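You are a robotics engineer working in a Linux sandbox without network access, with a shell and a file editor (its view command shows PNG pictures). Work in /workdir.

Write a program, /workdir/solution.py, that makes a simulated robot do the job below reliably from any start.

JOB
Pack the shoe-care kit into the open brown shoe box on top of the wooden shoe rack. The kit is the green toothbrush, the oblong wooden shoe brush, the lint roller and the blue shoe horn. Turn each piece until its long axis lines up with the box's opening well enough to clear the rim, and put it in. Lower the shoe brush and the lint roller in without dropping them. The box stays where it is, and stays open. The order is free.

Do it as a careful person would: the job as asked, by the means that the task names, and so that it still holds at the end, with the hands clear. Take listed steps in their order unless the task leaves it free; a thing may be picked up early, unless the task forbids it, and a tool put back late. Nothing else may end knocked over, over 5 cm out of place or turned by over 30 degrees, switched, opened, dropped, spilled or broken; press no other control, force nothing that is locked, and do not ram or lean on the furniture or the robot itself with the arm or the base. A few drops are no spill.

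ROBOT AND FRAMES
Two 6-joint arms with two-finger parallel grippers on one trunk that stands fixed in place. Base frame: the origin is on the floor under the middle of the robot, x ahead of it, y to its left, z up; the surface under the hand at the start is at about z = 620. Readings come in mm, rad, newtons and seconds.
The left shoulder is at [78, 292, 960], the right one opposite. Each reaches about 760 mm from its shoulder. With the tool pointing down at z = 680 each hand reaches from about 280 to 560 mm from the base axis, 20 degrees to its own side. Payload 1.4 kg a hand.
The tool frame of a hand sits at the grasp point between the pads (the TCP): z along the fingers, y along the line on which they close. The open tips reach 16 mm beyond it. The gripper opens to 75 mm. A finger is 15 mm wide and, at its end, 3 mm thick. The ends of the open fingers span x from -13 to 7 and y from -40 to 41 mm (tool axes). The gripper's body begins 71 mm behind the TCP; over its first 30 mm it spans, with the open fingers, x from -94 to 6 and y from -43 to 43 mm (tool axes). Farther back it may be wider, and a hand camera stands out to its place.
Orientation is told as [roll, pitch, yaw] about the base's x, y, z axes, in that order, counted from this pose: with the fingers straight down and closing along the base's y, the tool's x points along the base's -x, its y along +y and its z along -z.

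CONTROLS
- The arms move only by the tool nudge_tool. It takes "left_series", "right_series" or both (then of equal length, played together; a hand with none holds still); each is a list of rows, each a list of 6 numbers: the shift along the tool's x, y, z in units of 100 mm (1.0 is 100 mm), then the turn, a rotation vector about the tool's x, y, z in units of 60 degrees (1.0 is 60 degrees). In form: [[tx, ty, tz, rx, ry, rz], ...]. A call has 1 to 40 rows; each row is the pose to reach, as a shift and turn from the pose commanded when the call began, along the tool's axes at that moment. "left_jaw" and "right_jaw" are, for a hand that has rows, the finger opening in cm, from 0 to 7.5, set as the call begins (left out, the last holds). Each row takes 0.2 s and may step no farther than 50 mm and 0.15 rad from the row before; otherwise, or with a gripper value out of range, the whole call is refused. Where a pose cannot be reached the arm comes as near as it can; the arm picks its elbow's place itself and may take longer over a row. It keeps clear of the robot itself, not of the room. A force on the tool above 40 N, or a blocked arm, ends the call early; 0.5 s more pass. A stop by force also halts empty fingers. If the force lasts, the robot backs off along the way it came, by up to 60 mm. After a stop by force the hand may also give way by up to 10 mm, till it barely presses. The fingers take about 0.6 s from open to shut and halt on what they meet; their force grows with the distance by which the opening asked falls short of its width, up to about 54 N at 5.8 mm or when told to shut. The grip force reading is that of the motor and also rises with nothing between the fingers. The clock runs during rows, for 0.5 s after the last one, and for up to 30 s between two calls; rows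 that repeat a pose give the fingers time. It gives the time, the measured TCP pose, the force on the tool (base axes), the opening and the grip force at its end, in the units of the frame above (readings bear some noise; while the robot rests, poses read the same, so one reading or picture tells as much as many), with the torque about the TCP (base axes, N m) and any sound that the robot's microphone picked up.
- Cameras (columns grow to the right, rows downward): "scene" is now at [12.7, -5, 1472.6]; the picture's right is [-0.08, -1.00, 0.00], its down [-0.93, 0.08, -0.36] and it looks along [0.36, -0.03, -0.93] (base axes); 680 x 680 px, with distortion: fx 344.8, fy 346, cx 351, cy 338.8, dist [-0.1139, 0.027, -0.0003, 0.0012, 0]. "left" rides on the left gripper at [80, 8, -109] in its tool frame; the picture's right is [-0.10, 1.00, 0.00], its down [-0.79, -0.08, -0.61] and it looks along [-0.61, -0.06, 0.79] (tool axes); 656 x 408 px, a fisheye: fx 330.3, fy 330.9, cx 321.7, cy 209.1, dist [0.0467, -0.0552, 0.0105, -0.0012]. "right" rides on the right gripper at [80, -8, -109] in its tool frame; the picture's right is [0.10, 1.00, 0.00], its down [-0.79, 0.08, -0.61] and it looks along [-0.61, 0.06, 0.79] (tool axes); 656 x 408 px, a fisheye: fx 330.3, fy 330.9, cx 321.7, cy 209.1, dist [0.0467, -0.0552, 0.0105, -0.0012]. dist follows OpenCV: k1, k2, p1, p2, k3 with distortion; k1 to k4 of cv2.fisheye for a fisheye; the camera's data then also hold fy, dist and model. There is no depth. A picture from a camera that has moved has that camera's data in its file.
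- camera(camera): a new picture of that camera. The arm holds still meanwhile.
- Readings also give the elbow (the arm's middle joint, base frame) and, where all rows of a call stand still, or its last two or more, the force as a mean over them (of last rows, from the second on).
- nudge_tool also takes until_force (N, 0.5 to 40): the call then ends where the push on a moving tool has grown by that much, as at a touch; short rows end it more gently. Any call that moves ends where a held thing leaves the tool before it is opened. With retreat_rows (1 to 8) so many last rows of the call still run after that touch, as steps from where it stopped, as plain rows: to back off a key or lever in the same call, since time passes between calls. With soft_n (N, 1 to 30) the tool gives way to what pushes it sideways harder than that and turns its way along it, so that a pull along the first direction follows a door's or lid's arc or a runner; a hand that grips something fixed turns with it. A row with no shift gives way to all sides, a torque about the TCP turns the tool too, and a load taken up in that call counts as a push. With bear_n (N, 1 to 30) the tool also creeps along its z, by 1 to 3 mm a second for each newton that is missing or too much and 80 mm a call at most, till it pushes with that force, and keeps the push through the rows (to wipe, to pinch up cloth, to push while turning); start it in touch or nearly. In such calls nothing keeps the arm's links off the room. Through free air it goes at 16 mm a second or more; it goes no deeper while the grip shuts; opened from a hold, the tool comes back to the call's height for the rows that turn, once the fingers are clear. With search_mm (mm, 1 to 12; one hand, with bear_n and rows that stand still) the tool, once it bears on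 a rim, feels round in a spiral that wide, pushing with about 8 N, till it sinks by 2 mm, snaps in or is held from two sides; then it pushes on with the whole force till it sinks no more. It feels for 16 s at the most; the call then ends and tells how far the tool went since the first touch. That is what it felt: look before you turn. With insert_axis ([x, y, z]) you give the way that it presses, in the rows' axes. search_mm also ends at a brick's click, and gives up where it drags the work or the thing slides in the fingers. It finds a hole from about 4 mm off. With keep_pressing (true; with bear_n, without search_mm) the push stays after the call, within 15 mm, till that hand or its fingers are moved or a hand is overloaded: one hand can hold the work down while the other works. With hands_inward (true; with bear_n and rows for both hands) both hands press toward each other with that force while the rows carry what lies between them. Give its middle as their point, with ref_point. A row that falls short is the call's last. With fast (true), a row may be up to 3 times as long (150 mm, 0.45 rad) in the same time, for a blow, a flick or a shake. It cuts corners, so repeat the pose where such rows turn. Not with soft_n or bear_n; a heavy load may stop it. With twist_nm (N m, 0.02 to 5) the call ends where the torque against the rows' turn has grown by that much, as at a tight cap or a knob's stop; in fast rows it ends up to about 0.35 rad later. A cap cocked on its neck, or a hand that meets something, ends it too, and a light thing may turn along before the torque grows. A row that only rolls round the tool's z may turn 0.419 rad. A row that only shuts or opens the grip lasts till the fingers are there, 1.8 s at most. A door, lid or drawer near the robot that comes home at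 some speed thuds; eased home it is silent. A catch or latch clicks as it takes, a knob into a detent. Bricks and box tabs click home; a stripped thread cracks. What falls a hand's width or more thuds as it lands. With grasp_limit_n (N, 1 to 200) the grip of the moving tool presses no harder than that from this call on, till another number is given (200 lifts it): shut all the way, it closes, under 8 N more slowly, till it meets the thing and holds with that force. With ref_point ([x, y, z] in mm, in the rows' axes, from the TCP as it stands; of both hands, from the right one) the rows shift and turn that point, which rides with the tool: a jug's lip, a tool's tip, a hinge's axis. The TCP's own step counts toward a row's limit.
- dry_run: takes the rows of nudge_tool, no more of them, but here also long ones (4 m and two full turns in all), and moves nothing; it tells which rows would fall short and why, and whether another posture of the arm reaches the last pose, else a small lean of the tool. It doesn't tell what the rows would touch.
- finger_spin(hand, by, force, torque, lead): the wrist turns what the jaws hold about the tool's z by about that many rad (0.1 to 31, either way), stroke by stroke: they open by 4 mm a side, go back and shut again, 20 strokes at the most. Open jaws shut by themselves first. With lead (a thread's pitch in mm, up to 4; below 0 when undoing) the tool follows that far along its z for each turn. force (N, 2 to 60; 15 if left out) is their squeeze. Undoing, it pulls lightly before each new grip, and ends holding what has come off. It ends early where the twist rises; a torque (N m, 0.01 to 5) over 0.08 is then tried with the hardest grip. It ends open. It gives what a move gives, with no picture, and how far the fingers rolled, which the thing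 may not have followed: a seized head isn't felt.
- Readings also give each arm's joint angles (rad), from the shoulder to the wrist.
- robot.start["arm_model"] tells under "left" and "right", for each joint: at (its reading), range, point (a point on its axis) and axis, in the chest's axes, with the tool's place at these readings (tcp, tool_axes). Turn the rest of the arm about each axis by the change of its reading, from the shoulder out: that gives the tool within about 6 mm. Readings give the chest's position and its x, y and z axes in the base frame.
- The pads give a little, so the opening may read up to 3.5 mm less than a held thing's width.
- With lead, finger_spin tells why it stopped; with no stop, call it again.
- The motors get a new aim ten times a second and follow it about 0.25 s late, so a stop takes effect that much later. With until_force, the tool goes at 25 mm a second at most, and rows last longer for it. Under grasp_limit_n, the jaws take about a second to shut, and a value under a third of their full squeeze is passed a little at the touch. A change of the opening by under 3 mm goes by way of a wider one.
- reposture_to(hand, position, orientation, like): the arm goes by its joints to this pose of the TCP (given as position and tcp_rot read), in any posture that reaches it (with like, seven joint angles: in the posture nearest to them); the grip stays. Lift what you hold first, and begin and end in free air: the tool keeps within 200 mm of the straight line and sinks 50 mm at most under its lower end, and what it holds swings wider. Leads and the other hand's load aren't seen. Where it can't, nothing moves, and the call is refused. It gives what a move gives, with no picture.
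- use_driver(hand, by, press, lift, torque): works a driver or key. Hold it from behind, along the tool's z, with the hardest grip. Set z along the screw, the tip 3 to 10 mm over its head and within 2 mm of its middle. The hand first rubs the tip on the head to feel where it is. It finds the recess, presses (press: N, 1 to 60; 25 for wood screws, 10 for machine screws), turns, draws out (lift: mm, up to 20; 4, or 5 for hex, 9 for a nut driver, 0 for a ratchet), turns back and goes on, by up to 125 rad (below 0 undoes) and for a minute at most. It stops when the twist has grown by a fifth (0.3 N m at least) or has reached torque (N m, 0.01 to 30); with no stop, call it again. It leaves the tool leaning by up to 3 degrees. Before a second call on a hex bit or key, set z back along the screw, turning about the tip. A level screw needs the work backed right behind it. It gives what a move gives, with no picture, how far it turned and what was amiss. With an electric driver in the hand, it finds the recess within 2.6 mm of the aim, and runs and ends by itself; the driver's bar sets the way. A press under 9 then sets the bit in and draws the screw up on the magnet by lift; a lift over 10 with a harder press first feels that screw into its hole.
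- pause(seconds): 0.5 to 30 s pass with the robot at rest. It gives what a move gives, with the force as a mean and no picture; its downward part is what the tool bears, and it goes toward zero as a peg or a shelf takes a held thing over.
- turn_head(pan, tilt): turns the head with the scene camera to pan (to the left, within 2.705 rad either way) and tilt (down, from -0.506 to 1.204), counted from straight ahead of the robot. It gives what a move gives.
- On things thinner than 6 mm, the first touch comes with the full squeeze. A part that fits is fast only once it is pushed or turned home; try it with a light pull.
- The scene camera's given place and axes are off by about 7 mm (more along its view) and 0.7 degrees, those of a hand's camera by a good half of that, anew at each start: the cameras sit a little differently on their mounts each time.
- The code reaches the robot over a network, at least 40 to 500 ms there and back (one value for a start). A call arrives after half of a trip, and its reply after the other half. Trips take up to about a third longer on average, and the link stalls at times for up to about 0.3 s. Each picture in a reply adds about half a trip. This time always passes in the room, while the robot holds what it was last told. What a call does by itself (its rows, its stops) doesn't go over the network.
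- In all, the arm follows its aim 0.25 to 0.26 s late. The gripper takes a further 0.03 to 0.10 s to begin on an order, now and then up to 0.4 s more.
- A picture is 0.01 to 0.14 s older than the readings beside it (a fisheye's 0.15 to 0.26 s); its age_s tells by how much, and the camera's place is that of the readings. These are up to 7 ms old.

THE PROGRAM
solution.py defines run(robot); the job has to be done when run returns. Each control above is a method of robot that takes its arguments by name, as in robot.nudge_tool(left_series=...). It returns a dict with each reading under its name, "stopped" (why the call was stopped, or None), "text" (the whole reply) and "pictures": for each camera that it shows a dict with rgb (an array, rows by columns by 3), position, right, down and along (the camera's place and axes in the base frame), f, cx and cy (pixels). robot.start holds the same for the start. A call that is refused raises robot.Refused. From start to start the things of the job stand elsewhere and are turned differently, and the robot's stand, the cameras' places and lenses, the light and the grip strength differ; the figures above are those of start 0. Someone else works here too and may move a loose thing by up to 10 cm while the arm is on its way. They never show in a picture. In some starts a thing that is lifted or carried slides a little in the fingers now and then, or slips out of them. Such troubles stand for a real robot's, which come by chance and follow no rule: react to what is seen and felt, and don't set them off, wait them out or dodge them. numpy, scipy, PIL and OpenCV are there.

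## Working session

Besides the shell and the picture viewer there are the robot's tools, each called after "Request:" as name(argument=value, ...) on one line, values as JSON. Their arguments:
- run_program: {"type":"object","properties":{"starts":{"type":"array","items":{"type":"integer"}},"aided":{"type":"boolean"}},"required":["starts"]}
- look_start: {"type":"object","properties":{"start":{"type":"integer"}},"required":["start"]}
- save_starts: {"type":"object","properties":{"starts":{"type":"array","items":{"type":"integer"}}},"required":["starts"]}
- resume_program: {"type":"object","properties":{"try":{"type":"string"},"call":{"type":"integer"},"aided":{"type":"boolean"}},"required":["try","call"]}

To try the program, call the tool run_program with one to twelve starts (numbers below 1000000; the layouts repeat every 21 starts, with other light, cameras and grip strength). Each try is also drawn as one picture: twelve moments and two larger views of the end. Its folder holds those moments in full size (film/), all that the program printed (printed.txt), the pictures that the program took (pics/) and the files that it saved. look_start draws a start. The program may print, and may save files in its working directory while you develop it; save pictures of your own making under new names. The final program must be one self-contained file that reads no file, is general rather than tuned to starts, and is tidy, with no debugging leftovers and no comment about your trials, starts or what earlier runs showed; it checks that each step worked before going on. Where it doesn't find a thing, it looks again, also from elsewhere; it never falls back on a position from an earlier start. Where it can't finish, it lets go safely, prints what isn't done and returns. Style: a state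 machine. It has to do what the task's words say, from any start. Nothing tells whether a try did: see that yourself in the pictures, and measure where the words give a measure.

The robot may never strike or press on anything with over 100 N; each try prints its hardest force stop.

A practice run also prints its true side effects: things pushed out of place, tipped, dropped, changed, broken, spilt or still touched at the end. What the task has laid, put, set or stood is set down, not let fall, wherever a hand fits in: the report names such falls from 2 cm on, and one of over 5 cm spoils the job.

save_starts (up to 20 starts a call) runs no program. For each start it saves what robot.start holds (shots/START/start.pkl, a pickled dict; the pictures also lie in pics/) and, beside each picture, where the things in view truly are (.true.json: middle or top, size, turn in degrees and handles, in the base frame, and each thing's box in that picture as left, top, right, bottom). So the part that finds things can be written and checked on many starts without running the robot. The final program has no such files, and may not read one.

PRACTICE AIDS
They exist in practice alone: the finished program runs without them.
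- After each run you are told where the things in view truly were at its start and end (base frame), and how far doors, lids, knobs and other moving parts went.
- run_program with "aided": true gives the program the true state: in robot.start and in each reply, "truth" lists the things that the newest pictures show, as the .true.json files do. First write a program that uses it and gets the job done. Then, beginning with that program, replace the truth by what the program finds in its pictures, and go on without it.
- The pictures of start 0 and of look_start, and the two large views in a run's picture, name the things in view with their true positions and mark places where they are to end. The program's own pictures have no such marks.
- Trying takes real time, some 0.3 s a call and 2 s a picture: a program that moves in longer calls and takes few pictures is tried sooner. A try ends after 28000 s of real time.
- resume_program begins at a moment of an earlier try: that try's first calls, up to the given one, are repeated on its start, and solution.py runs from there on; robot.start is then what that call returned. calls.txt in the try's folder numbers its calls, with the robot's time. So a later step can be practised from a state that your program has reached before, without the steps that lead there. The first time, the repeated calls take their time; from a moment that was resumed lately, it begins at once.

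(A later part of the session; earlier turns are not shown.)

View /workdir/runs/010_start0/film.png

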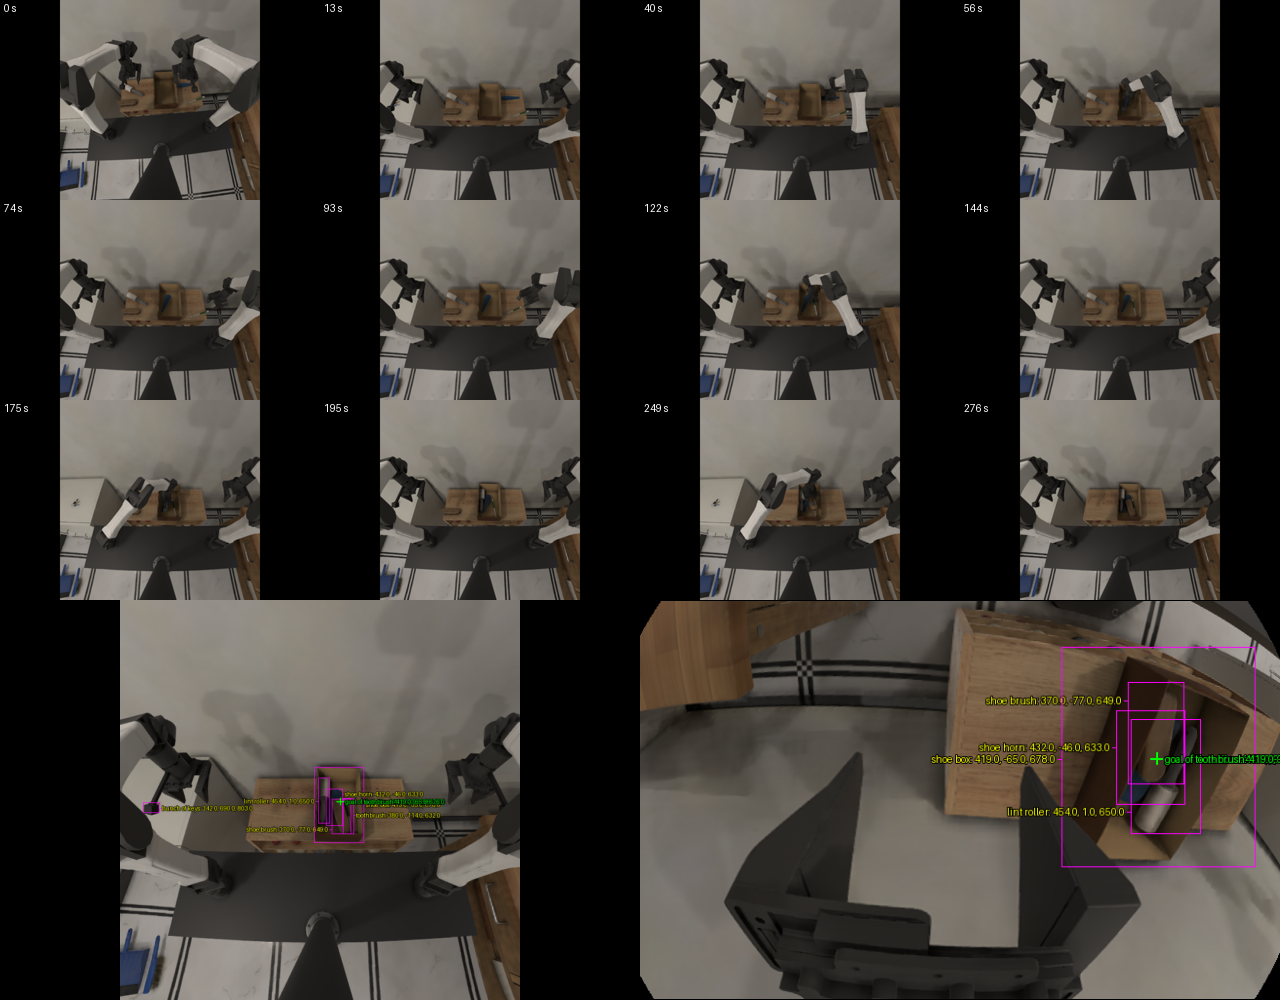

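Request:
run_program(starts=[6,7,8,9,10,11,12,13,14,15,16,17], aided=true)

```text
start 6: the program ran to its end; ended at 265 s after 150 calls; force stops 0; side effects: none; picture: runs/011_start6/film.png
truly, at the start (base frame, mm): shoe brush middle [370.0, 328.0, 641.0], turned -82.0 degrees; shoe box middle [430.0, 20.0, 678.0], turned -90.0 degrees; lint roller middle [463.0, 305.0, 646.0], turned -90.0 degrees; shoe horn middle [324.0, -257.0, 628.0], turned -5.0 degrees; toothbrush middle [509.0, -284.0, 628.0], turned -131.0 degrees
truly, at the end (base frame, mm): shoe brush middle [412.0, 39.0, 648.0], turned 105.0 degrees; shoe box middle [428.0, 20.0, 678.0], turned -90.0 degrees; lint roller middle [493.0, 41.0, 650.0], turned 95.0 degrees; shoe horn middle [452.0, -15.0, 636.0], turned -164.0 degrees; toothbrush middle [373.0, 40.0, 632.0], turned -83.0 degrees; bunch of keys middle [342.0, 740.0, 803.0], turned -60.0 degrees
The kit is packed.
surv choo | horn OK |brush OK |oller OK sear choo |brush desc back choo |brush OK insp calls 150 t 264.9 real 511

start 7: the program ran to its end; ended at 225 s after 131 calls; force stops 0; side effects: none; picture: runs/011_start7/film.png
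truly, at the start (base frame, mm): shoe brush middle [378.0, 318.0, 641.0], turned 120.0 degrees; shoe box middle [419.0, 48.0, 678.0], turned 169.0 degrees; lint roller middle [532.0, 311.0, 646.0], turned 116.0 degrees; shoe horn middle [395.0, -233.0, 628.0], turned -180.0 degrees; toothbrush middle [311.0, -222.0, 628.0], turned 71.0 degrees
truly, at the end (base frame, mm): shoe brush middle [429.0, 64.0, 648.0], turned 157.0 degrees; shoe box middle [421.0, 52.0, 678.0], turned 169.0 degrees; lint roller middle [413.0, -7.0, 650.0], turned 173.0 degrees; shoe horn middle [431.0, 33.0, 635.0], turned -117.0 degrees; toothbrush middle [447.0, 102.0, 632.0], turned -12.0 degrees
The kit is packed.
surv choo | horn OK |brush OK |oller OK |brush OK insp calls 131 t 224.7 real 445

start 8: the program ran to its end; ended at 266 s after 147 calls; force stops 0; side effects: none; picture: runs/011_start8/film.png
truly, at the start (base frame, mm): shoe brush middle [335.0, 242.0, 641.0], turned 11.0 degrees; shoe box middle [411.0, 54.0, 678.0], turned 174.0 degrees; lint roller middle [546.0, 303.0, 646.0], turned -90.0 degrees; shoe horn middle [484.0, -256.0, 628.0], turned 173.0 degrees; toothbrush middle [329.0, -306.0, 628.0], turned 34.0 degrees
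truly, at the end (base frame, mm): shoe brush middle [429.0, 84.0, 651.0], turned -18.0 degrees; shoe box middle [412.0, 55.0, 678.0], turned 174.0 degrees; lint roller middle [409.0, -12.0, 650.0], turned 174.0 degrees; shoe horn middle [406.0, 40.0, 632.0], turned 58.0 degrees; toothbrush middle [441.0, 111.0, 632.0], turned -3.0 degrees; bunch of keys middle [342.0, 740.0, 803.0], turned -60.0 degrees
The kit is packed.
surv choo | horn OK |brush OK |oller desc back choo sear choo |oller OK |brush OK insp calls 147 t 265.6 real 498

start 9: the program ran to its end; ended at 239 s after 139 calls; force stops 0; side effects: none; picture: runs/011_start9/film.png
truly, at the start (base frame, mm): shoe brush middle [340.0, 278.0, 641.0], turned 27.0 degrees; shoe box middle [421.0, 23.0, 678.0], turned -174.0 degrees; lint roller middle [463.0, 305.0, 646.0], turned -90.0 degrees; shoe horn middle [311.0, -278.0, 628.0], turned -2.0 degrees; toothbrush middle [446.0, -297.0, 628.0], turned 79.0 degrees
truly, at the end (base frame, mm): shoe brush middle [374.0, 5.0, 648.0], turned 5.0 degrees; shoe box middle [420.0, 20.0, 678.0], turned -173.0 degrees; lint roller middle [445.0, 89.0, 650.0], turned 3.0 degrees; shoe horn middle [381.0, 43.0, 635.0], turned 84.0 degrees; toothbrush middle [448.0, -18.0, 632.0], turned 8.0 degrees
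The kit is packed.
surv choo | horn OK |brush OK |oller OK sear choo |brush OK insp calls 139 t 238.9 real 436

start 10: the program ran to its end; ended at 243 s after 146 calls; force stops 0; side effects: none; picture: runs/011_start10/film.png
truly, at the start (base frame, mm): shoe brush middle [407.0, 234.0, 641.0], turned 54.0 degrees; shoe box middle [480.0, -30.0, 678.0], turned -90.0 degrees; lint roller middle [513.0, 255.0, 646.0], turned -90.0 degrees; shoe horn middle [531.0, -326.0, 628.0], turned 172.0 degrees; toothbrush middle [470.0, -330.0, 628.0], turned -90.0 degrees; bunch of keys middle [392.0, 690.0, 803.0], turned -60.0 degrees; right low cupboard door middle [231.0, 712.0, 640.0], turned to 0.0 degrees (shut 0.0, open 108.0)
truly, at the end (base frame, mm): shoe brush middle [476.0, -53.0, 654.0], turned -89.0 degrees; shoe box middle [480.0, -28.0, 678.0], turned -90.0 degrees; lint roller middle [527.0, -46.0, 650.0], turned -85.0 degrees; shoe horn middle [465.0, -67.0, 633.0], turned -156.0 degrees; toothbrush middle [551.0, -55.0, 632.0], turned -80.0 degrees; bunch of keys middle [392.0, 690.0, 803.0], turned -60.0 degrees
truly, parts that move: right low cupboard door turns from 0 (shut) to 108 (open) degrees: 0 at the start, 0 to 0 on the way, 0 at the end
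The kit is packed.
surv choo | horn OK |brush desc grip lift carr lowe carr lowe rele conf choo |oller OK |brush OK insp calls 146 t 242.7 real 434

start 11: the program ran to its end; ended at 260 s after 147 calls; force stops 0; side effects: none; picture: runs/011_start11/film.png
truly, at the start (base frame, mm): shoe brush middle [401.0, 323.0, 641.0], turned 105.0 degrees; shoe box middle [467.0, 33.0, 678.0], turned 173.0 degrees; lint roller middle [513.0, 305.0, 646.0], turned -90.0 degrees; shoe horn middle [353.0, -247.0, 628.0], turned -4.0 degrees; toothbrush middle [516.0, -177.0, 628.0], turned 180.0 degrees
truly, at the end (base frame, mm): shoe brush middle [446.0, 11.0, 658.0], turned -8.0 degrees; shoe box middle [467.0, 32.0, 678.0], turned 173.0 degrees; lint roller middle [496.0, 69.0, 650.0], turned -1.0 degrees; shoe horn middle [462.0, 2.0, 632.0], turned -118.0 degrees; toothbrush middle [519.0, 22.0, 632.0], turned -35.0 degrees; bunch of keys middle [392.0, 740.0, 803.0], turned -60.0 degrees
The kit is packed.
surv choo | horn OK |brush desc back choo |brush OK |oller OK |brush OK insp calls 147 t 259.8 real 475

start 12: the program ran to its end; ended at 269 s after 147 calls; force stops 0; side effects: none; picture: runs/011_start12/film.png
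truly, at the start (base frame, mm): shoe brush middle [399.0, 308.0, 641.0], turned -97.0 degrees; shoe box middle [454.0, 12.0, 678.0], turned 0.0 degrees; lint roller middle [547.0, 304.0, 646.0], turned -49.0 degrees; shoe horn middle [544.0, -263.0, 628.0], turned 170.0 degrees; toothbrush middle [349.0, -254.0, 628.0], turned 103.0 degrees; bunch of keys middle [392.0, 740.0, 803.0], turned -60.0 degrees
truly, at the end (base frame, mm): shoe brush middle [428.0, 23.0, 648.0], turned 174.0 degrees; shoe box middle [456.0, 10.0, 678.0], turned 0.0 degrees; lint roller middle [482.0, -38.0, 650.0], turned -8.0 degrees; shoe horn middle [462.0, 46.0, 635.0], turned -98.0 degrees; toothbrush middle [489.0, -13.0, 632.0], turned 5.0 degrees; bunch of keys middle [392.0, 740.0, 803.0], turned -60.0 degrees
The kit is packed.
surv choo | horn OK |brush OK |oller desc back choo sear choo |oller OK |brush OK insp calls 147 t 268.5 real 474

start 13: the program ran to its end; ended at 363 s after 191 calls; force stops 0; side effects: none; picture: runs/011_start13/film.png
truly, at the start (base frame, mm): shoe brush middle [366.0, 377.0, 641.0], turned 76.0 degrees; shoe box middle [426.0, 55.0, 678.0], turned 3.0 degrees; lint roller middle [496.0, 339.0, 646.0], turned -99.0 degrees; shoe horn middle [335.0, -205.0, 628.0], turned 25.0 degrees; toothbrush middle [498.0, -150.0, 628.0], turned 42.0 degrees
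truly, at the end (base frame, mm): shoe brush middle [487.0, 7.0, 645.0], turned 5.0 degrees; shoe box middle [426.0, 55.0, 678.0], turned 3.0 degrees; lint roller middle [417.0, 63.0, 650.0], turned -175.0 degrees; shoe horn middle [435.0, 109.0, 632.0], turned -97.0 degrees; toothbrush middle [487.0, 66.0, 632.0], turned 21.0 degrees
The kit is packed.
surv choo | horn desc back choo | horn desc grip lift carr lowe carr lowe rele conf choo |brush desc grip lift carr lowe carr lowe carr lowe carr lowe rele conf choo |oller OK |brush OK insp calls 191 t 362.1 real 570

start 14: the program ran to its end; ended at 279 s after 134 calls; force stops 0; side effects: none; picture: runs/011_start14/film.png
truly, at the start (base frame, mm): shoe brush middle [351.0, 198.0, 641.0], turned -112.0 degrees; shoe box middle [435.0, -14.0, 678.0], turned -6.0 degrees; lint roller middle [501.0, 236.0, 646.0], turned -80.0 degrees; shoe horn middle [359.0, -273.0, 628.0], turned -17.0 degrees; toothbrush middle [516.0, -229.0, 628.0], turned 60.0 degrees
truly, at the end (base frame, mm): shoe brush middle [482.0, 27.0, 648.0], turned -10.0 degrees; shoe box middle [434.0, -16.0, 678.0], turned -6.0 degrees; lint roller middle [439.0, -40.0, 650.0], turned -21.0 degrees; shoe horn middle [415.0, 14.0, 635.0], turned 78.0 degrees; toothbrush middle [461.0, -80.0, 632.0], turned -22.0 degrees
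The kit is packed.
surv choo | horn OK |brush OK |oller OK sear choo |brush OK insp calls 134 t 278.0 real 516

start 15: the program ran to its end; ended at 264 s after 139 calls; force stops 0; side effects: none; picture: runs/011_start15/film.png
truly, at the start (base frame, mm): shoe brush middle [313.0, 308.0, 641.0], turned 94.0 degrees; shoe box middle [416.0, 13.0, 678.0], turned -5.0 degrees; lint roller middle [463.0, 305.0, 646.0], turned -90.0 degrees; shoe horn middle [346.0, -277.0, 628.0], turned 169.0 degrees; toothbrush middle [515.0, -222.0, 628.0], turned 97.0 degrees
truly, at the end (base frame, mm): shoe brush middle [371.0, -6.0, 652.0], turned 175.0 degrees; shoe box middle [415.0, 9.0, 678.0], turned -5.0 degrees; lint roller middle [434.0, 74.0, 650.0], turned -5.0 degrees; shoe horn middle [390.0, 33.0, 635.0], turned 70.0 degrees; toothbrush middle [419.0, -32.0, 632.0], turned -3.0 degrees
The kit is packed.
surv choo | horn OK |brush OK |oller OK sear choo |brush OK insp calls 139 t 263.2 real 511

start 16: the program ran to its end; ended at 272 s after 131 calls; force stops 0; side effects: none; picture: runs/011_start16/film.png
truly, at the start (base frame, mm): shoe brush middle [410.0, 308.0, 641.0], turned -90.0 degrees; shoe box middle [430.0, 69.0, 678.0], turned -90.0 degrees; lint roller middle [524.0, 359.0, 646.0], turned -115.0 degrees; shoe horn middle [389.0, -196.0, 628.0], turned 159.0 degrees; toothbrush middle [523.0, -238.0, 628.0], turned -118.0 degrees
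truly, at the end (base frame, mm): shoe brush middle [478.0, 23.0, 651.0], turned -84.0 degrees; shoe box middle [428.0, 70.0, 678.0], turned -90.0 degrees; lint roller middle [412.0, 79.0, 650.0], turned 90.0 degrees; shoe horn middle [478.0, 87.0, 632.0], turned 176.0 degrees; toothbrush middle [379.0, 97.0, 632.0], turned -81.0 degrees; bunch of keys middle [342.0, 790.0, 803.0], turned -60.0 degrees
The kit is packed.
surv choo | horn OK |brush OK |oller OK |brush OK insp calls 131 t 271.4 real 445

start 17: the program ran to its end; ended at 236 s after 141 calls; force stops 0; side effects: none; picture: runs/011_start17/film.png
truly, at the start (base frame, mm): shoe brush middle [349.0, 266.0, 641.0], turned 134.0 degrees; shoe box middle [411.0, -48.0, 678.0], turned -25.0 degrees; lint roller middle [463.0, 255.0, 646.0], turned -90.0 degrees; shoe horn middle [372.0, -317.0, 628.0], turned 170.0 degrees; toothbrush middle [481.0, -329.0, 628.0], turned 70.0 degrees
truly, at the end (base frame, mm): shoe brush middle [397.0, -49.0, 648.0], turned 142.0 degrees; shoe box middle [412.0, -49.0, 678.0], turned -25.0 degrees; lint roller middle [445.0, 9.0, 650.0], turned -25.0 degrees; shoe horn middle [414.0, -26.0, 636.0], turned 50.0 degrees; toothbrush middle [412.0, -109.0, 632.0], turned -36.0 degrees; bunch of keys middle [342.0, 690.0, 803.0], turned -60.0 degrees
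truly, parts that move: right low cupboard door turns from 0 (shut) to 108 (open) degrees: 0 at the start, 0 to 0 on the way, 0 at the end
The kit is packed.
surv choo | horn OK |brush OK |oller OK sear choo |brush OK insp calls 141 t 236.3 real 432
```

```bash
cd /workdir; grep -v "learn\|jaw" runs/011_start13/trace.txt | cut -c1-180 | sed -n '14,150p'
```

```text
[10 t22]   move r 1 [ 302 -160  950    0    0    0] ok err [-0.7 -1.8  0.9] lag [ 1.9  1.7 -1.7] w 75.0
[11 t22]   view r sure rack 0.77/0.74 box 0.77/0.70 [422  54 620   4] truth [426.0, 55.0, 678.0] 3.0 tilt 0
[11 t22]   track shoe horn True [ 333 -203  628  116] 0.89/1.00 truth [335.0, -205.0, 628.0] 115.0 tilt 0
[11 t22]   track toothbrush True [ 498 -149  628   43] 0.84/1.00 truth [498.0, -150.0, 628.0] 42.0 tilt 0
[11 t22] CHOOSE 
[11 t22] APPROACH shoe horn r lane 0 strain 0.23 grip [-22.  -1.  -9.  13.] spot [-12.  34.  -3.  14.  -1.]
[13 t28]   move r 1 [ 340 -214  792   -9   -4  -64] ok err [3.1 3.4 1.3] lag [-1.1 -1.7 -3.1] w 75.0
[14 t28]   view r sure rack 0.83/0.27 box 0.76/0.13 [422  53 620   4] truth [426.0, 55.0, 678.0] 3.0 tilt 0
[14 t28]   track shoe horn True [ 331 -203  628  116] 0.92/0.69 truth [335.0, -205.0, 628.0] 115.0 tilt 0
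[14 t28] DESCEND shoe horn r lane 0 strain 0.22 grip [-23.   1.  -6.  13.] spot [-21.  35.  -9.  13.  -1.]
[16 t32]   move r 1 [ 338 -219  792   -5   -3  -64] ok err [-0.6 -1.4 -3.4] lag [-0.5 -0.3  0.4] w 69.0
[17 t37]   move r 1 [ 338 -219  681   -5   -3  -64] ok err [-2.7 -0.1  0.5] lag [ 2.2 -0.3 -0.1] w 69.0
[18 t37]   view r sure rack 0.79/0.23 box 0.00/0.00 [422  53 620   4] truth [426.0, 55.0, 678.0] 3.0 tilt 0
[18 t37]   track shoe horn False [ 331 -203  628  116] 0.03/0.78 truth [383.0, -198.0, 628.0] 118.0 tilt 0
[18 t37]   search shoe horn  [ 379 -195  628  119] 0.91/0.72 truth [383.0, -198.0, 628.0] 118.0 tilt 0
[18 t37] BACK_OFF 
[20 t41]   move r 1 [ 337 -217  698   -5   -3  -64] ok err [ 0.6 -1.1 -3.7] lag [1.5 0.9 3.6] w 69.0
[21 t44]   move r 1 [ 337 -218  802   -5   -3  -64] ok err [-2.2 -0.1 -0.3] lag [3.8 1.  3.9] w 69.0
[23 t45]   view r sure rack 0.84/0.27 box 0.77/0.13 [422  54 620   4] truth [426.0, 55.0, 678.0] 3.0 tilt 0
[23 t45]   track shoe horn True [ 380 -195  628  119] 0.92/0.81 truth [383.0, -198.0, 628.0] 118.0 tilt 0
[23 t45] CHOOSE 
[23 t45] APPROACH shoe horn r lane 0 strain 0.32 grip [-13.   2.  -3.  12.] spot [  1.  18. -21.   9.  -0.]
[26 t56]   move r 1 [ 389 -209  792    2    3  119] ok err [2.9 0.4 0.6] lag [0.9 0.6 3.3] w 75.0
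[27 t56]   view r sure rack 0.84/0.24 box 0.85/0.51 [422  55 620   4] truth [426.0, 55.0, 678.0] 3.0 tilt 0
[27 t56]   track shoe horn True [ 382 -199  628  118] 0.86/0.81 truth [383.0, -198.0, 628.0] 118.0 tilt 0
[27 t56] DESCEND shoe horn r lane 0 strain 0.32 grip [-9.  1. -3. 12.] spot [ -3.  18. -21.  10.   0.]
[29 t60]   move r 1 [ 388 -210  792    2    2  118] ok err [ 0.5 -0.6 -0. ] lag [0.4 1.2 3.3] w 65.1
[30 t65]   move r 1 [ 388 -210  681    2    2  118] ok err [0.4 1.3 6.1] lag [ 0.  -0.2 -2.9] w 65.1
[31 t65]   view r sure rack 0.87/0.20 box 0.82/0.23 [422  56 620   4] truth [426.0, 55.0, 678.0] 3.0 tilt 0
[31 t65]   track shoe horn True [ 380 -197  628  118] 0.88/0.89 truth [383.0, -198.0, 628.0] 118.0 tilt 0
[32 t67]   move r 1 [ 386 -207  676    2    2  118] ok err [ 0.1  0.  -0.4] lag [-0.1 -0.2 -2.5] w 65.1
[33 t69]   move r 1 [ 385 -206  647    2    2  118] ok err [-0.7 -1.3 -0.1] lag [ 0.5  1.2 -2.4] w 65.1
[34 t69]   view r sure rack 0.80/0.10 box 0.79/0.08 [422  56 620   4] truth [426.0, 55.0, 678.0] 3.0 tilt 0
[34 t69]   track shoe horn True [ 379 -196  628  118] 0.92/0.83 truth [383.0, -198.0, 628.0] 118.0 tilt 0
[36 t73]   touch [ 384 -204  637    2    2  118] height 2.1 err [ 0.  -0.7  2.1] press 9.1 w 64.8
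[36 t73] GRIP 
[37 t74] LIFT 
[38 t78]   move r 1 [ 394 -201  794    2    1  119] ok err [-3.8 -2.5 -8.5] lag [4.3 3.7 6.3] w 40.8
[39 t78]   view r sure rack 0.77/0.21 box 0.69/0.54 [422  56 620   4] truth [426.0, 55.0, 678.0] 3.0 tilt 0
[39 t78]   held shoe horn  change [-1.   0.5  2.6] [ 0.   0.1 -0.4] 0.80/0.63 [ 383 -193  774  119] truth [387.0, -195.0, 773.0] 118.0 tilt 3
[39 t78] CARRY 
[41 t85]   move r 2 [407  89 795  15  -5  -5] ok err [ 4.9 -0.4  9.5] lag [-0.6  4.1 -3.3] w 40.8
[42 t85]   view r sure rack 0.74/0.34 box 0.42/0.39 [422  56 620   4] truth [426.0, 55.0, 678.0] 3.0 tilt 0
[42 t85]   held shoe horn  change [-0.2  0.3 -0.3] [-0.   0.9 -0.3] 0.92/0.63 [425  88 791  -3] truth [423.0, 89.0, 791.0] -4.0 tilt 16
[42 t85] LOWER shoe horn r lane 0 strain 0.23 grip [-9.  1. -3. 12.] spot [ 3. 35. -9. 15. -0.]
[43 t87]   move r 1 [409  88 795  15  -6  -5] ok err [ 1.3  0.2 -2.6] lag [-1.9  3.8 -0.7] w 40.8
[44 t92]    STOP stopped in row 8 (right hand): the force on the tool changed by as much as was asked; the commanded pose now lies on the row's line, as far along as t [[-0.6, -0.1
[45 t93]   move r 1 [409  88 694  15  -6  -5] ok err [-0.5 -0.2  2.5] lag [-1.3  4.  -3.2] w 40.8
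[46 t93]   view r sure rack 0.62/0.21 box 0.55/0.16 [422  55 620   4] truth [426.0, 55.0, 678.0] 3.0 tilt 0
[46 t93]   held shoe horn  change [ 0.2 -0.1 -1. ] [0.  0.3 0.1] 0.92/0.62 [421  90 687  -4] truth [420.0, 91.0, 686.0] -6.0 tilt 18
[47 t95]    STOP stopped in row 3 (right hand): the force on the tool changed by as much as was asked; the commanded pose now lies on the row's line, as far along as t [[0.4, -1.0,
[47 t95]   move r 1 [410  88 686  14  -6  -6] FAIL err [-0.9  2.1  7.4] lag [-1.3  4.  -3.2] w 40.8
[48 t98]   move r 1 [409  90 794  15  -6  -6] ok err [ -1.5  -2.8 -13.8] lag [ 0.1  6.8 10.8] w 40.8
[49 t98]   view r sure rack 0.73/0.34 box 0.58/0.30 [422  55 620   4] truth [426.0, 55.0, 678.0] 3.0 tilt 0
[49 t98]   held shoe horn  change [-0.2  0.1  0.8] [-0.   0.2 -0. ] 0.92/0.63 [421  89 771  -5] truth [420.0, 89.0, 769.0] -6.0 tilt 17
[49 t98] CARRY 
[50 t100]   move r 2 [411  87 794  14  -6  -6] ok err [ 3.1  4.  14.3] lag [-2.9  2.8 -3.8] w 40.8
[51 t100]   view r sure rack 0.74/0.32 box 0.38/0.39 [422  55 620   4] truth [426.0, 55.0, 678.0] 3.0 tilt 0
[51 t100]   held shoe horn  change [-0.  -0.   0.2] [ 0.  -0.1 -0. ] 0.91/0.63 [427  93 800  -5] truth [426.0, 94.0, 798.0] -6.0 tilt 19
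[51 t100] LOWER shoe horn r lane 0 strain 0.24 grip [-9.  1. -3. 12.] spot [ 4. 34. -9. 15. -0.]
[52 t102]   move r 1 [411  87 795  14  -6  -6] ok err [-0.   0.1  2.7] lag [-2.9  2.7 -6.5] w 40.8
[53 t107]   move r 1 [411  87 694  14  -6  -6] ok err [-1.1 -0.6 -1.4] lag [-1.7  3.3 -5.1] w 40.8
[54 t107]   view r sure rack 0.60/0.19 box 0.59/0.17 [422  54 620   4] truth [426.0, 55.0, 678.0] 3.0 tilt 0
[54 t107]   held shoe horn  change [ 0.3 -0.  -1.1] [-0.  -0.   0.1] 0.92/0.63 [422  89 684  -5] truth [421.0, 89.0, 682.0] -6.0 tilt 17
[55 t109]   move r 1 [410  87 686  14  -6  -6] ok err [1.  1.1 0. ] lag [-2.8  2.1 -5.1] w 40.8
[57 t114]    STOP stopped in row 2 (right hand): the force on the tool changed by as much as was asked; the commanded pose now lies on the row's line, as far along as t [[0.4, 0.1,
[57 t114]   touch [410  87 644  14  -6  -6] height 5.3 err [2.5 3.9 5.3] press 9.2 w 40.8
[57 t114] RELEASE shoe horn r lane 0 strain 0.24 grip [-9.  1. -3. 12.] spot [ 3. 34. -9. 15. -0.]
[60 t118]   move r 1 [411  88 667  14  -6  -6] ok err [0.9 2.1 0.4] lag [-3.6  0.  -5.6] w 54.9
[61 t121]   move r 1 [412  90 802  14  -7  -6] ok err [-3.5 -1.6 -2.1] lag [-0.1  1.7 -3.4] w 54.9
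[61 t121] CONFIRM 
[63 t122]   view r sure rack 0.73/0.32 box 0.62/0.48 [421  55 620   4] truth [426.0, 55.0, 678.0] 3.0 tilt 0
[63 t122]   track shoe horn True [420  95 635  -7] 0.93/0.78 truth [426.0, 95.0, 632.0] -7.0 tilt 0
[63 t122] CHOOSE 
[63 t122] APPROACH toothbrush r lane 0 strain 0.32 grip [-27.  -3. -14.  11.] spot [ 31. -27.  -1.  -2.   1.]
[65 t128]   move r 1 [ 465 -175  792    7  -12   43] ok err [-0.   2.2  5.2] lag [-0.  -0.6 -8.6] w 74.7
[66 t128]   view r sure rack 0.72/0.18 box 0.79/0.82 [422  53 620   4] truth [426.0, 55.0, 678.0] 3.0 tilt 0
[66 t128]   track toothbrush True [ 497 -151  628   42] 0.88/0.77 truth [498.0, -150.0, 628.0] 42.0 tilt 0
[66 t128] DESCEND toothbrush r lane 0 strain 0.30 grip [-31.  -3. -14.  11.] spot [ 33. -32.  -0.  -4.   1.]
[68 t131]   move r 1 [ 462 -179  792    7  -12   43] ok err [-1.3  1.7  2.1] lag [  1.3  -2.4 -10.7] w 36.9
[69 t137]   move r 1 [ 462 -179  681    7  -12   43] ok err [ 1.  -0.3  7.5] lag [  0.3  -2.  -12. ] w 36.9
[70 t137]   view r sure rack 0.81/0.15 box 0.83/0.27 [422  54 620   4] truth [426.0, 55.0, 678.0] 3.0 tilt 0
[70 t137]   track toothbrush True [ 497 -150  628   43] 0.88/1.00 truth [498.0, -150.0, 628.0] 42.0 tilt 0
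[73 t141]   move r 1 [ 463 -177  676    7  -12   43] ok err [-2.1 -0.7  3.7] lag [ -2.1  -1.3 -12. ] w 36.9
[76 t146]   move r 1 [ 470 -173  647    7  -12   43] ok err [3.1 1.1 7. ] lag [ -5.9  -1.6 -12. ] w 36.9
[77 t146]   view r sure rack 0.77/0.13 box 0.82/0.16 [422  55 620   4] truth [426.0, 55.0, 678.0] 3.0 tilt 0
[77 t146]   track toothbrush True [ 496 -149  628   43] 0.86/1.00 truth [498.0, -150.0, 628.0] 42.0 tilt 0
[79 t150]   touch [ 471 -172  637    7  -12   43] height 3.0 err [-3.9 -2.8  3. ] press 9.9 w 36.6
[79 t150] GRIP 
[80 t151] LIFT 
[81 t155]   move r 1 [ 448 -174  794    7  -12   43] ok err [-6.4 -1.9 -2.5] lag [ 0.4  0.3 -9.2] w 13.8
[82 t155]   view r sure rack 0.69/0.19 box 0.75/0.65 [421  55 620   4] truth [426.0, 55.0, 678.0] 3.0 tilt 0
[82 t155]   held toothbrush  change [ 4.3  0.6 -1.4] [ 0.   3.8 -0.7] 0.89/0.52 [ 465 -154  782   43] truth [470.0, -151.0, 777.0] 42.0 tilt 2
[82 t155] CARRY 
[83 t159]   move r 1 [426  79 791  13 -14  20] ok err [ 4.9 -0.3  8.5] lag [ -4.5   0.7 -12. ] w 13.8
[84 t159]   view r sure rack 0.73/0.37 box 0.63/0.49 [421  55 620   4] truth [426.0, 55.0, 678.0] 3.0 tilt 0
[84 t159]   held toothbrush  change [ 1.  -0.4 -1.3] [0.  0.7 0. ] 0.87/0.52 [458  88 792  21] truth [469.0, 91.0, 787.0] 19.0 tilt 12
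[84 t159] LOWER toothbrush r lane 0 strain 0.24 grip [-31.  -3. -14.  11.] spot [38. 35. 16.  8.  0.]
[86 t162]   move r 1 [427  81 789  13 -14  18] ok err [-0.3 -0.5  2.7] lag [ -5.5   0.5 -12. ] w 13.8
[87 t167]    STOP stopped in row 8 (right hand): the force on the tool changed by as much as was asked; the commanded pose now lies on the row's line, as far along as t [[0.9, -0.7
[88 t169]    STOP stopped in row 2 (right hand): the force on the tool changed by as much as was asked; the commanded pose now lies on the row's line, as far along as t [[0.6, 0.3,
[89 t171]    STOP stopped in row 2 (right hand): the force on the tool changed by as much as was asked; the commanded pose now lies on the row's line, as far along as t [[-0.5, -0.
[89 t171]   move r 1 [427  81 689  13 -14  18] FAIL err [-0.9 -0.4 -1.5] lag [ -5.5   0.5 -12. ] w 13.8
[91 t175]   move r 1 [426  80 789  13 -14  18] ok err [0.5 0.8 0.5] lag [-1.1  4.4 11.5] w 13.8
[92 t175]   view r sure rack 0.72/0.37 box 0.64/0.47 [422  55 620   4] truth [426.0, 55.0, 678.0] 3.0 tilt 0
[92 t175]   held toothbrush  change [ 0.2  0.  -0.1] [0.  0.2 0. ] 0.88/0.52 [455  92 785  20] truth [467.0, 94.0, 779.0] 18.0 tilt 13
[92 t175] CARRY 
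[93 t177]   move r 1 [428  81 789  14 -14  19] ok err [1.8 2.6 5.6] lag [-2.9  1.8  5.8] w 13.8
[94 t177]   view r sure rack 0.72/0.35 box 0.61/0.49 [422  54 620   4] truth [426.0, 55.0, 678.0] 3.0 tilt 0
[94 t177]   held toothbrush  change [ 0.  -0.1 -0. ] [-0.  0.  0.] 0.87/0.52 [458  95 791  20] truth [469.0, 98.0, 785.0] 18.0 tilt 14
[94 t177] LOWER toothbrush r lane 0 strain 0.24 grip [-31.  -3. -14.  11.] spot [38. 36. 17.  9.  0.]
[95 t178]   move r 1 [428  81 789  14 -14  19] ok err [-1.6  1.1  0.9] lag [-1.2  0.7  4.9] w 13.8
[96 t183]    STOP stopped in row 7 (right hand): the force on the tool changed by as much as was asked; the commanded pose now lies on the row's line, as far along as t [[0.4, 0.2,
[97 t185]    STOP stopped in row 1 (right hand): the force on the tool changed by as much as was asked; the commanded pose now lies on the row's line, as far along as t [[0.5, 0.3,
[97 t185]   move r 1 [428  81 689  14 -14  19] FAIL err [ 3.4  1.1 16.6] lag [-1.2  0.7  4.9] w 13.8
[98 t187]   move r 1 [432  82 790  15 -15  19] ok err [-2.5 -2.7 -7.2] lag [ 1.2  3.4 12. ] w 13.8
[99 t187]   view r sure rack 0.72/0.35 box 0.63/0.46 [422  54 620   3] truth [426.0, 55.0, 678.0] 3.0 tilt 0
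[99 t187]   held toothbrush  change [-0.2  0.1  0.3] [-0.  -0.1  0. ] 0.88/0.52 [458  91 778  21] truth [469.0, 95.0, 773.0] 19.0 tilt 15
[99 t187] CARRY 
[100 t189]   move r 1 [427  81 789  14 -14  18] ok err [ 0.6 -0.9 -0.3] lag [ 0.6  4.3 12. ] w 13.8
[101 t189]   view r sure rack 0.73/0.35 box 0.64/0.47 [422  55 620   4] truth [426.0, 55.0, 678.0] 3.0 tilt 0
[101 t189]   held toothbrush  change [ 0.2 -0.  -0.3] [-0.   0.2  0. ] 0.88/0.52 [458  91 785  20] truth [470.0, 94.0, 780.0] 18.0 tilt 14
[101 t189] LOWER toothbrush r lane 0 strain 0.24 grip [-31.  -3. -14.  11.] spot [37. 35. 16.  9.  0.]
[103 t192]   move r 1 [428  81 789  14 -14  18] ok err [2.4 2.  3.9] lag [-3.8  1.3  3.2] w 13.8
[104 t197]    STOP stopped in row 7 (right hand): the force on the tool changed by as much as was asked; the commanded pose now lies on the row's line, as far along as t [[-0.7, 0.
[106 t200]   move r 1 [428  81 689  14 -14  18] ok err [-1.1 -1.  -2.2] lag [-4.   1.  -8.2] w 13.8
[107 t200]   view r sure rack 0.00/0.00 box 0.65/0.16 [422  55 620   4] truth [426.0, 55.0, 678.0] 3.0 tilt 0
[107 t200]   held toothbrush  change [ 0.3  0.  -0. ] [-0.   0.3  0.1] 0.89/0.52 [456  91 683  21] truth [469.0, 94.0, 678.0] 18.0 tilt 14
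[109 t204]   move r 1 [428  81 681  14 -15  19] ok err [-1.8 -0.8 -3.9] lag [-5.9 -2.1 -7. ] w 13.8
[110 t205]    STOP stopped in row 2 (right hand): the force on the tool changed by as much as was asked; the commanded pose now lies on the row's line, as far along as t [[0.3, 0.6
[111 t207]    STOP stopped in row 2 (right hand): the force on the tool changed by as much as was asked; the commanded pose now lies on the row's line, as far along as t [[0.9, 0.4
[112 t208]    STOP stopped in row 2 (right hand): the force on the tool changed by as much as was asked; the commanded pose now lies on the row's line, as far along as t [[0.9, -0.
[112 t208]   touch [428  81 639  14 -15  19] height 25.7 err [-4.6 -3.1 25.7] press -5.7 w 13.8
[114 t213]   move r 1 [423  78 790  14 -14  19] ok err [0.  1.3 1.1] lag [ 1.2  3.6 10.9] w 13.8
[115 t213]   view r sure rack 0.73/0.37 box 0.62/0.47 [422  55 620   4] truth [426.0, 55.0, 678.0] 3.0 tilt 0
[115 t213]   held toothbrush  change [-0.2 -0.1 -0. ] [ 0.  -0.2  0. ] 0.89/0.52 [453  90 786  20] truth [466.0, 93.0, 781.0] 18.0 tilt 14
[115 t213] CARRY 
```

```bash
cd /workdir; grep -v "learn\|jaw" runs/011_start10/trace.txt | cut -c1-180 | awk '/APPROACH toothbrush/{f=1} /APPROACH lint/{f=0} f'; grep -h "FAIL\|UNSURE\|NONE" runs/01[01]_*/trace.txt | cut -c1-150 | head -40
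```

```text
[40 t65] APPROACH toothbrush r lane 0 strain 0.21 grip [-28.  -2.  -3.  13.] spot [-32. -37.   7. -14.  -0.]
[43 t74]   move r 3 [ 466 -300  792    3   -2   89] ok err [2.2 3.  3.5] lag [-0.6 -1.7 -6.3] w 74.9
[44 t74]   view r sure rack 0.80/0.24 box 0.74/0.20 [478 -24 620  90] truth [483.0, -29.0, 678.0] -90.0 tilt 0
[44 t74]   track toothbrush True [ 466 -326  628  -90] 0.90/0.68 truth [470.0, -330.0, 628.0] -90.0 tilt 0
[44 t74] DESCEND toothbrush r lane 0 strain 0.19 grip [-28.  -0.  -4.  13.] spot [-34. -46.   9. -14.  -0.]
[46 t76]   move r 1 [ 466 -302  792    4    0   90] ok err [0.4 0.  4.5] lag [ -1.   -1.7 -10.9] w 38.9
[47 t82]   move r 1 [ 466 -302  681    4    0   90] ok err [0.  0.4 2.1] lag [ -1.1  -2.1 -12. ] w 38.9
[48 t82]   view r sure rack 0.87/0.27 box 0.76/0.06 [478 -23 620  90] truth [483.0, -29.0, 678.0] -90.0 tilt 0
[48 t82]   track toothbrush True [ 465 -323  628  -90] 0.90/0.76 truth [470.0, -330.0, 628.0] -90.0 tilt 0
[49 t83]   move r 1 [ 465 -299  676    4    0   90] ok err [ 2.9 -0.7  2.4] lag [ -4.   -1.5 -12. ] w 38.9
[50 t85]   move r 1 [ 465 -297  646    4    0   90] ok err [-2.4 -0.7  1.2] lag [ -1.6  -0.7 -12. ] w 38.9
[51 t85]   view r sure rack 0.86/0.23 box 0.74/0.05 [478 -21 620  90] truth [483.0, -29.0, 678.0] -90.0 tilt 0
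[51 t85]   track toothbrush True [ 465 -322  628  -90] 0.90/0.77 truth [470.0, -330.0, 628.0] -90.0 tilt 0
[53 t87]   touch [ 465 -295  636    4    0   90] height 1.8 err [1.1 0.  1.8] press 8.7 w 38.9
[53 t87] GRIP 
[54 t88] LIFT 
[55 t92]   move r 1 [ 470 -294  793    4   -1   90] ok err [ -3.   -0.7 -10.3] lag [ 1.5 -0.1 -1.6] w 13.9
[56 t92]   view r sure rack 0.81/0.31 box 0.81/0.32 [478 -21 620  90] truth [483.0, -29.0, 678.0] -90.0 tilt 0
[56 t92]   held toothbrush  change [ 0.2 -0.8  2.4] [ 0.  -1.2 -1.3] 0.85/0.42 [ 468 -323  773  -89] truth [472.0, -330.0, 772.0] -89.0 tilt 10
[56 t92] CARRY 
[57 t96]   move r 1 [511 -29 794   6 -11 102] ok err [ 4.1  2.4 13.6] lag [ -2.6  -2.5 -12. ] w 13.9
[58 t96]   view r sure rack 0.83/0.21 box 0.75/0.50 [478 -21 620  90] truth [483.0, -29.0, 678.0] -90.0 tilt 0
[58 t96]   held toothbrush  change [ 0.2 -0.  -0.1] [-0.  -0.1 -0. ] 0.88/0.42 [523 -55 798 -77] truth [528.0, -64.0, 795.0] -78.0 tilt 24
[58 t96] LOWER toothbrush r lane 0 strain 0.19 grip [-28.  -0.  -4.  13.] spot [-36. -41.  12. -12.  -0.]
[60 t98]   move r 1 [511 -29 794   6 -11 103] ok err [-0.7 -1.   3.7] lag [ -4.2  -2.2 -12. ] w 13.9
[61 t102]    STOP stopped in row 7 (right hand): the force on the tool changed by as much as was asked; the commanded pose now lies on the row's line, as far along as t [[-1.0, 0.4
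[62 t104]    STOP stopped in row 2 (right hand): the force on the tool changed by as much as was asked; the commanded pose now lies on the row's line, as far along as t [[-0.6, -0.
[63 t105]    STOP stopped in row 2 (right hand): the force on the tool changed by as much as was asked; the commanded pose now lies on the row's line, as far along as t [[-0.5, -0.
[63 t105]   move r 1 [511 -29 690   6 -11 103] FAIL err [-3.6 -1.5 -2.1] lag [ -4.2  -2.2 -12. ] w 13.9
[65 t108]   move r 1 [507 -31 795   5 -11 103] ok err [1.4 0.7 1.4] lag [0.9 2.2 7.7] w 13.9
[66 t108]   view r sure rack 0.85/0.20 box 0.74/0.50 [478 -21 620  90] truth [483.0, -29.0, 678.0] -90.0 tilt 0
[66 t108]   held toothbrush  change [ 0.   0.  -0.1] [-0.   0.   0.1] 0.89/0.43 [517 -58 786 -77] truth [522.0, -66.0, 784.0] -77.0 tilt 23
[66 t108] CARRY 
[67 t110]   move r 1 [511 -29 794   6 -11 103] ok err [ 0.4 -0.1  1.9] lag [0.5 2.3 5.8] w 13.9
[68 t110]   view r sure rack 0.85/0.20 box 0.75/0.49 [478 -21 620  90] truth [483.0, -29.0, 678.0] -90.0 tilt 0
[68 t110]   held toothbrush  change [ 0.1  0.  -0.1] [ 0. -0.  0.] 0.89/0.43 [519 -57 787 -77] truth [524.0, -65.0, 785.0] -77.0 tilt 23
[68 t110] LOWER toothbrush r lane 0 strain 0.19 grip [-28.  -0.  -4.  13.] spot [-36. -41.  12. -13.  -0.]
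[69 t111]   move r 1 [511 -29 794   6 -12 103] ok err [ 0.3 -0.3  1.3] lag [0.2 2.6 4.4] w 13.9
[70 t116]    STOP stopped in row 8 (right hand): the force on the tool changed by as much as was asked; the commanded pose now lies on the row's line, as far along as t [[0.5, -0.3
[71 t117]   move r 1 [511 -29 690   6 -12 103] ok err [ 2.5  3.1 11.2] lag [-2.2 -0.5 -6.8] w 13.9
[72 t117]   view r sure rack 0.00/0.00 box 0.70/0.20 [478 -21 620  90] truth [483.0, -29.0, 678.0] -90.0 tilt 0
[72 t117]   held toothbrush  change [-0.   0.   0.2] [-0.  -0.2  0.1] 0.90/0.43 [523 -53 691 -76] truth [528.0, -61.0, 690.0] -77.0 tilt 25
[73 t119]   move r 1 [510 -29 682   6 -12 103] ok err [-0.2 -0.4  0.5] lag [-2.1 -0.1 -7.4] w 14.2
[74 t122]    STOP stopped in row 6 (right hand): the force on the tool changed by as much as was asked; the commanded pose now lies on the row's line, as far along as t [[0.3, 0.2,
[75 t123]    STOP stopped in row 2 (right hand): the force on the tool changed by as much as was asked; the commanded pose now lies on the row's line, as far along as t [[-0.3, 0.0
[75 t123]   touch [510 -29 640   6 -12 103] height 5.4 err [4.2 3.2 5.4] press -6.5 w 14.2
[75 t123] RELEASE toothbrush r lane 0 strain 0.19 grip [-28.  -0.  -4.  13.] spot [-36. -41.  12. -13.  -0.]
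[78 t126]   move r 1 [519 -24 662   7 -13 103] ok err [  1.1   0.  -14.6] lag [-3.1 -0.1  7.2] w 28.1
[79 t129]   move r 1 [520 -24 802   6 -13 103] ok err [-2.9 -3.  -5.2] lag [-0.2  2.9 12. ] w 28.1
[79 t129] CONFIRM 
[81 t130]   view r sure rack 0.74/0.15 box 0.73/0.43 [477 -21 620  90] truth [481.0, -29.0, 678.0] -90.0 tilt 0
[81 t130]   track toothbrush True [528 -53 635 -77] 0.90/0.73 truth [532.0, -59.0, 632.0] -77.0 tilt 11
[81 t130] CHOOSE 
[93 t161]   view l UNSURE rack 0.38/0.17 box 0.00/0.00 [432  19 620  90] truth [428.0, 22.0, 678.0] -90.0 tilt 0
[63 t105]   move r 1 [511 -29 690   6 -11 103] FAIL err [-3.6 -1.5 -2.1] lag [ -4.2  -2.2 -12. ] w 13.9
[34 t59]   view r UNSURE rack 0.30/0.21 box 0.54/0.15 [458  16 620   0] truth [454.0, 12.0, 678.0] 0.0 tilt 0
[47 t95]   move r 1 [410  88 686  14  -6  -6] FAIL err [-0.9  2.1  7.4] lag [-1.3  4.  -3.2] w 40.8
[89 t171]   move r 1 [427  81 689  13 -14  18] FAIL err [-0.9 -0.4 -1.5] lag [ -5.5   0.5 -12. ] w 13.8
[97 t185]   move r 1 [428  81 689  14 -14  19] FAIL err [ 3.4  1.1 16.6] lag [-1.2  0.7  4.9] w 13.8
[131 t275]   move l 2 [280 410 960   0   0   0] FAIL err [ 7.6 -1.9 20.5] lag [ 1.8 -1.8 -9.1] w 74.9
[132 t277]   move l 1 [280 410 960   0   0   0] FAIL err [ 7.7 -1.9 20.5] lag [ 1.8 -1.8 -9.1] w 74.9
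```

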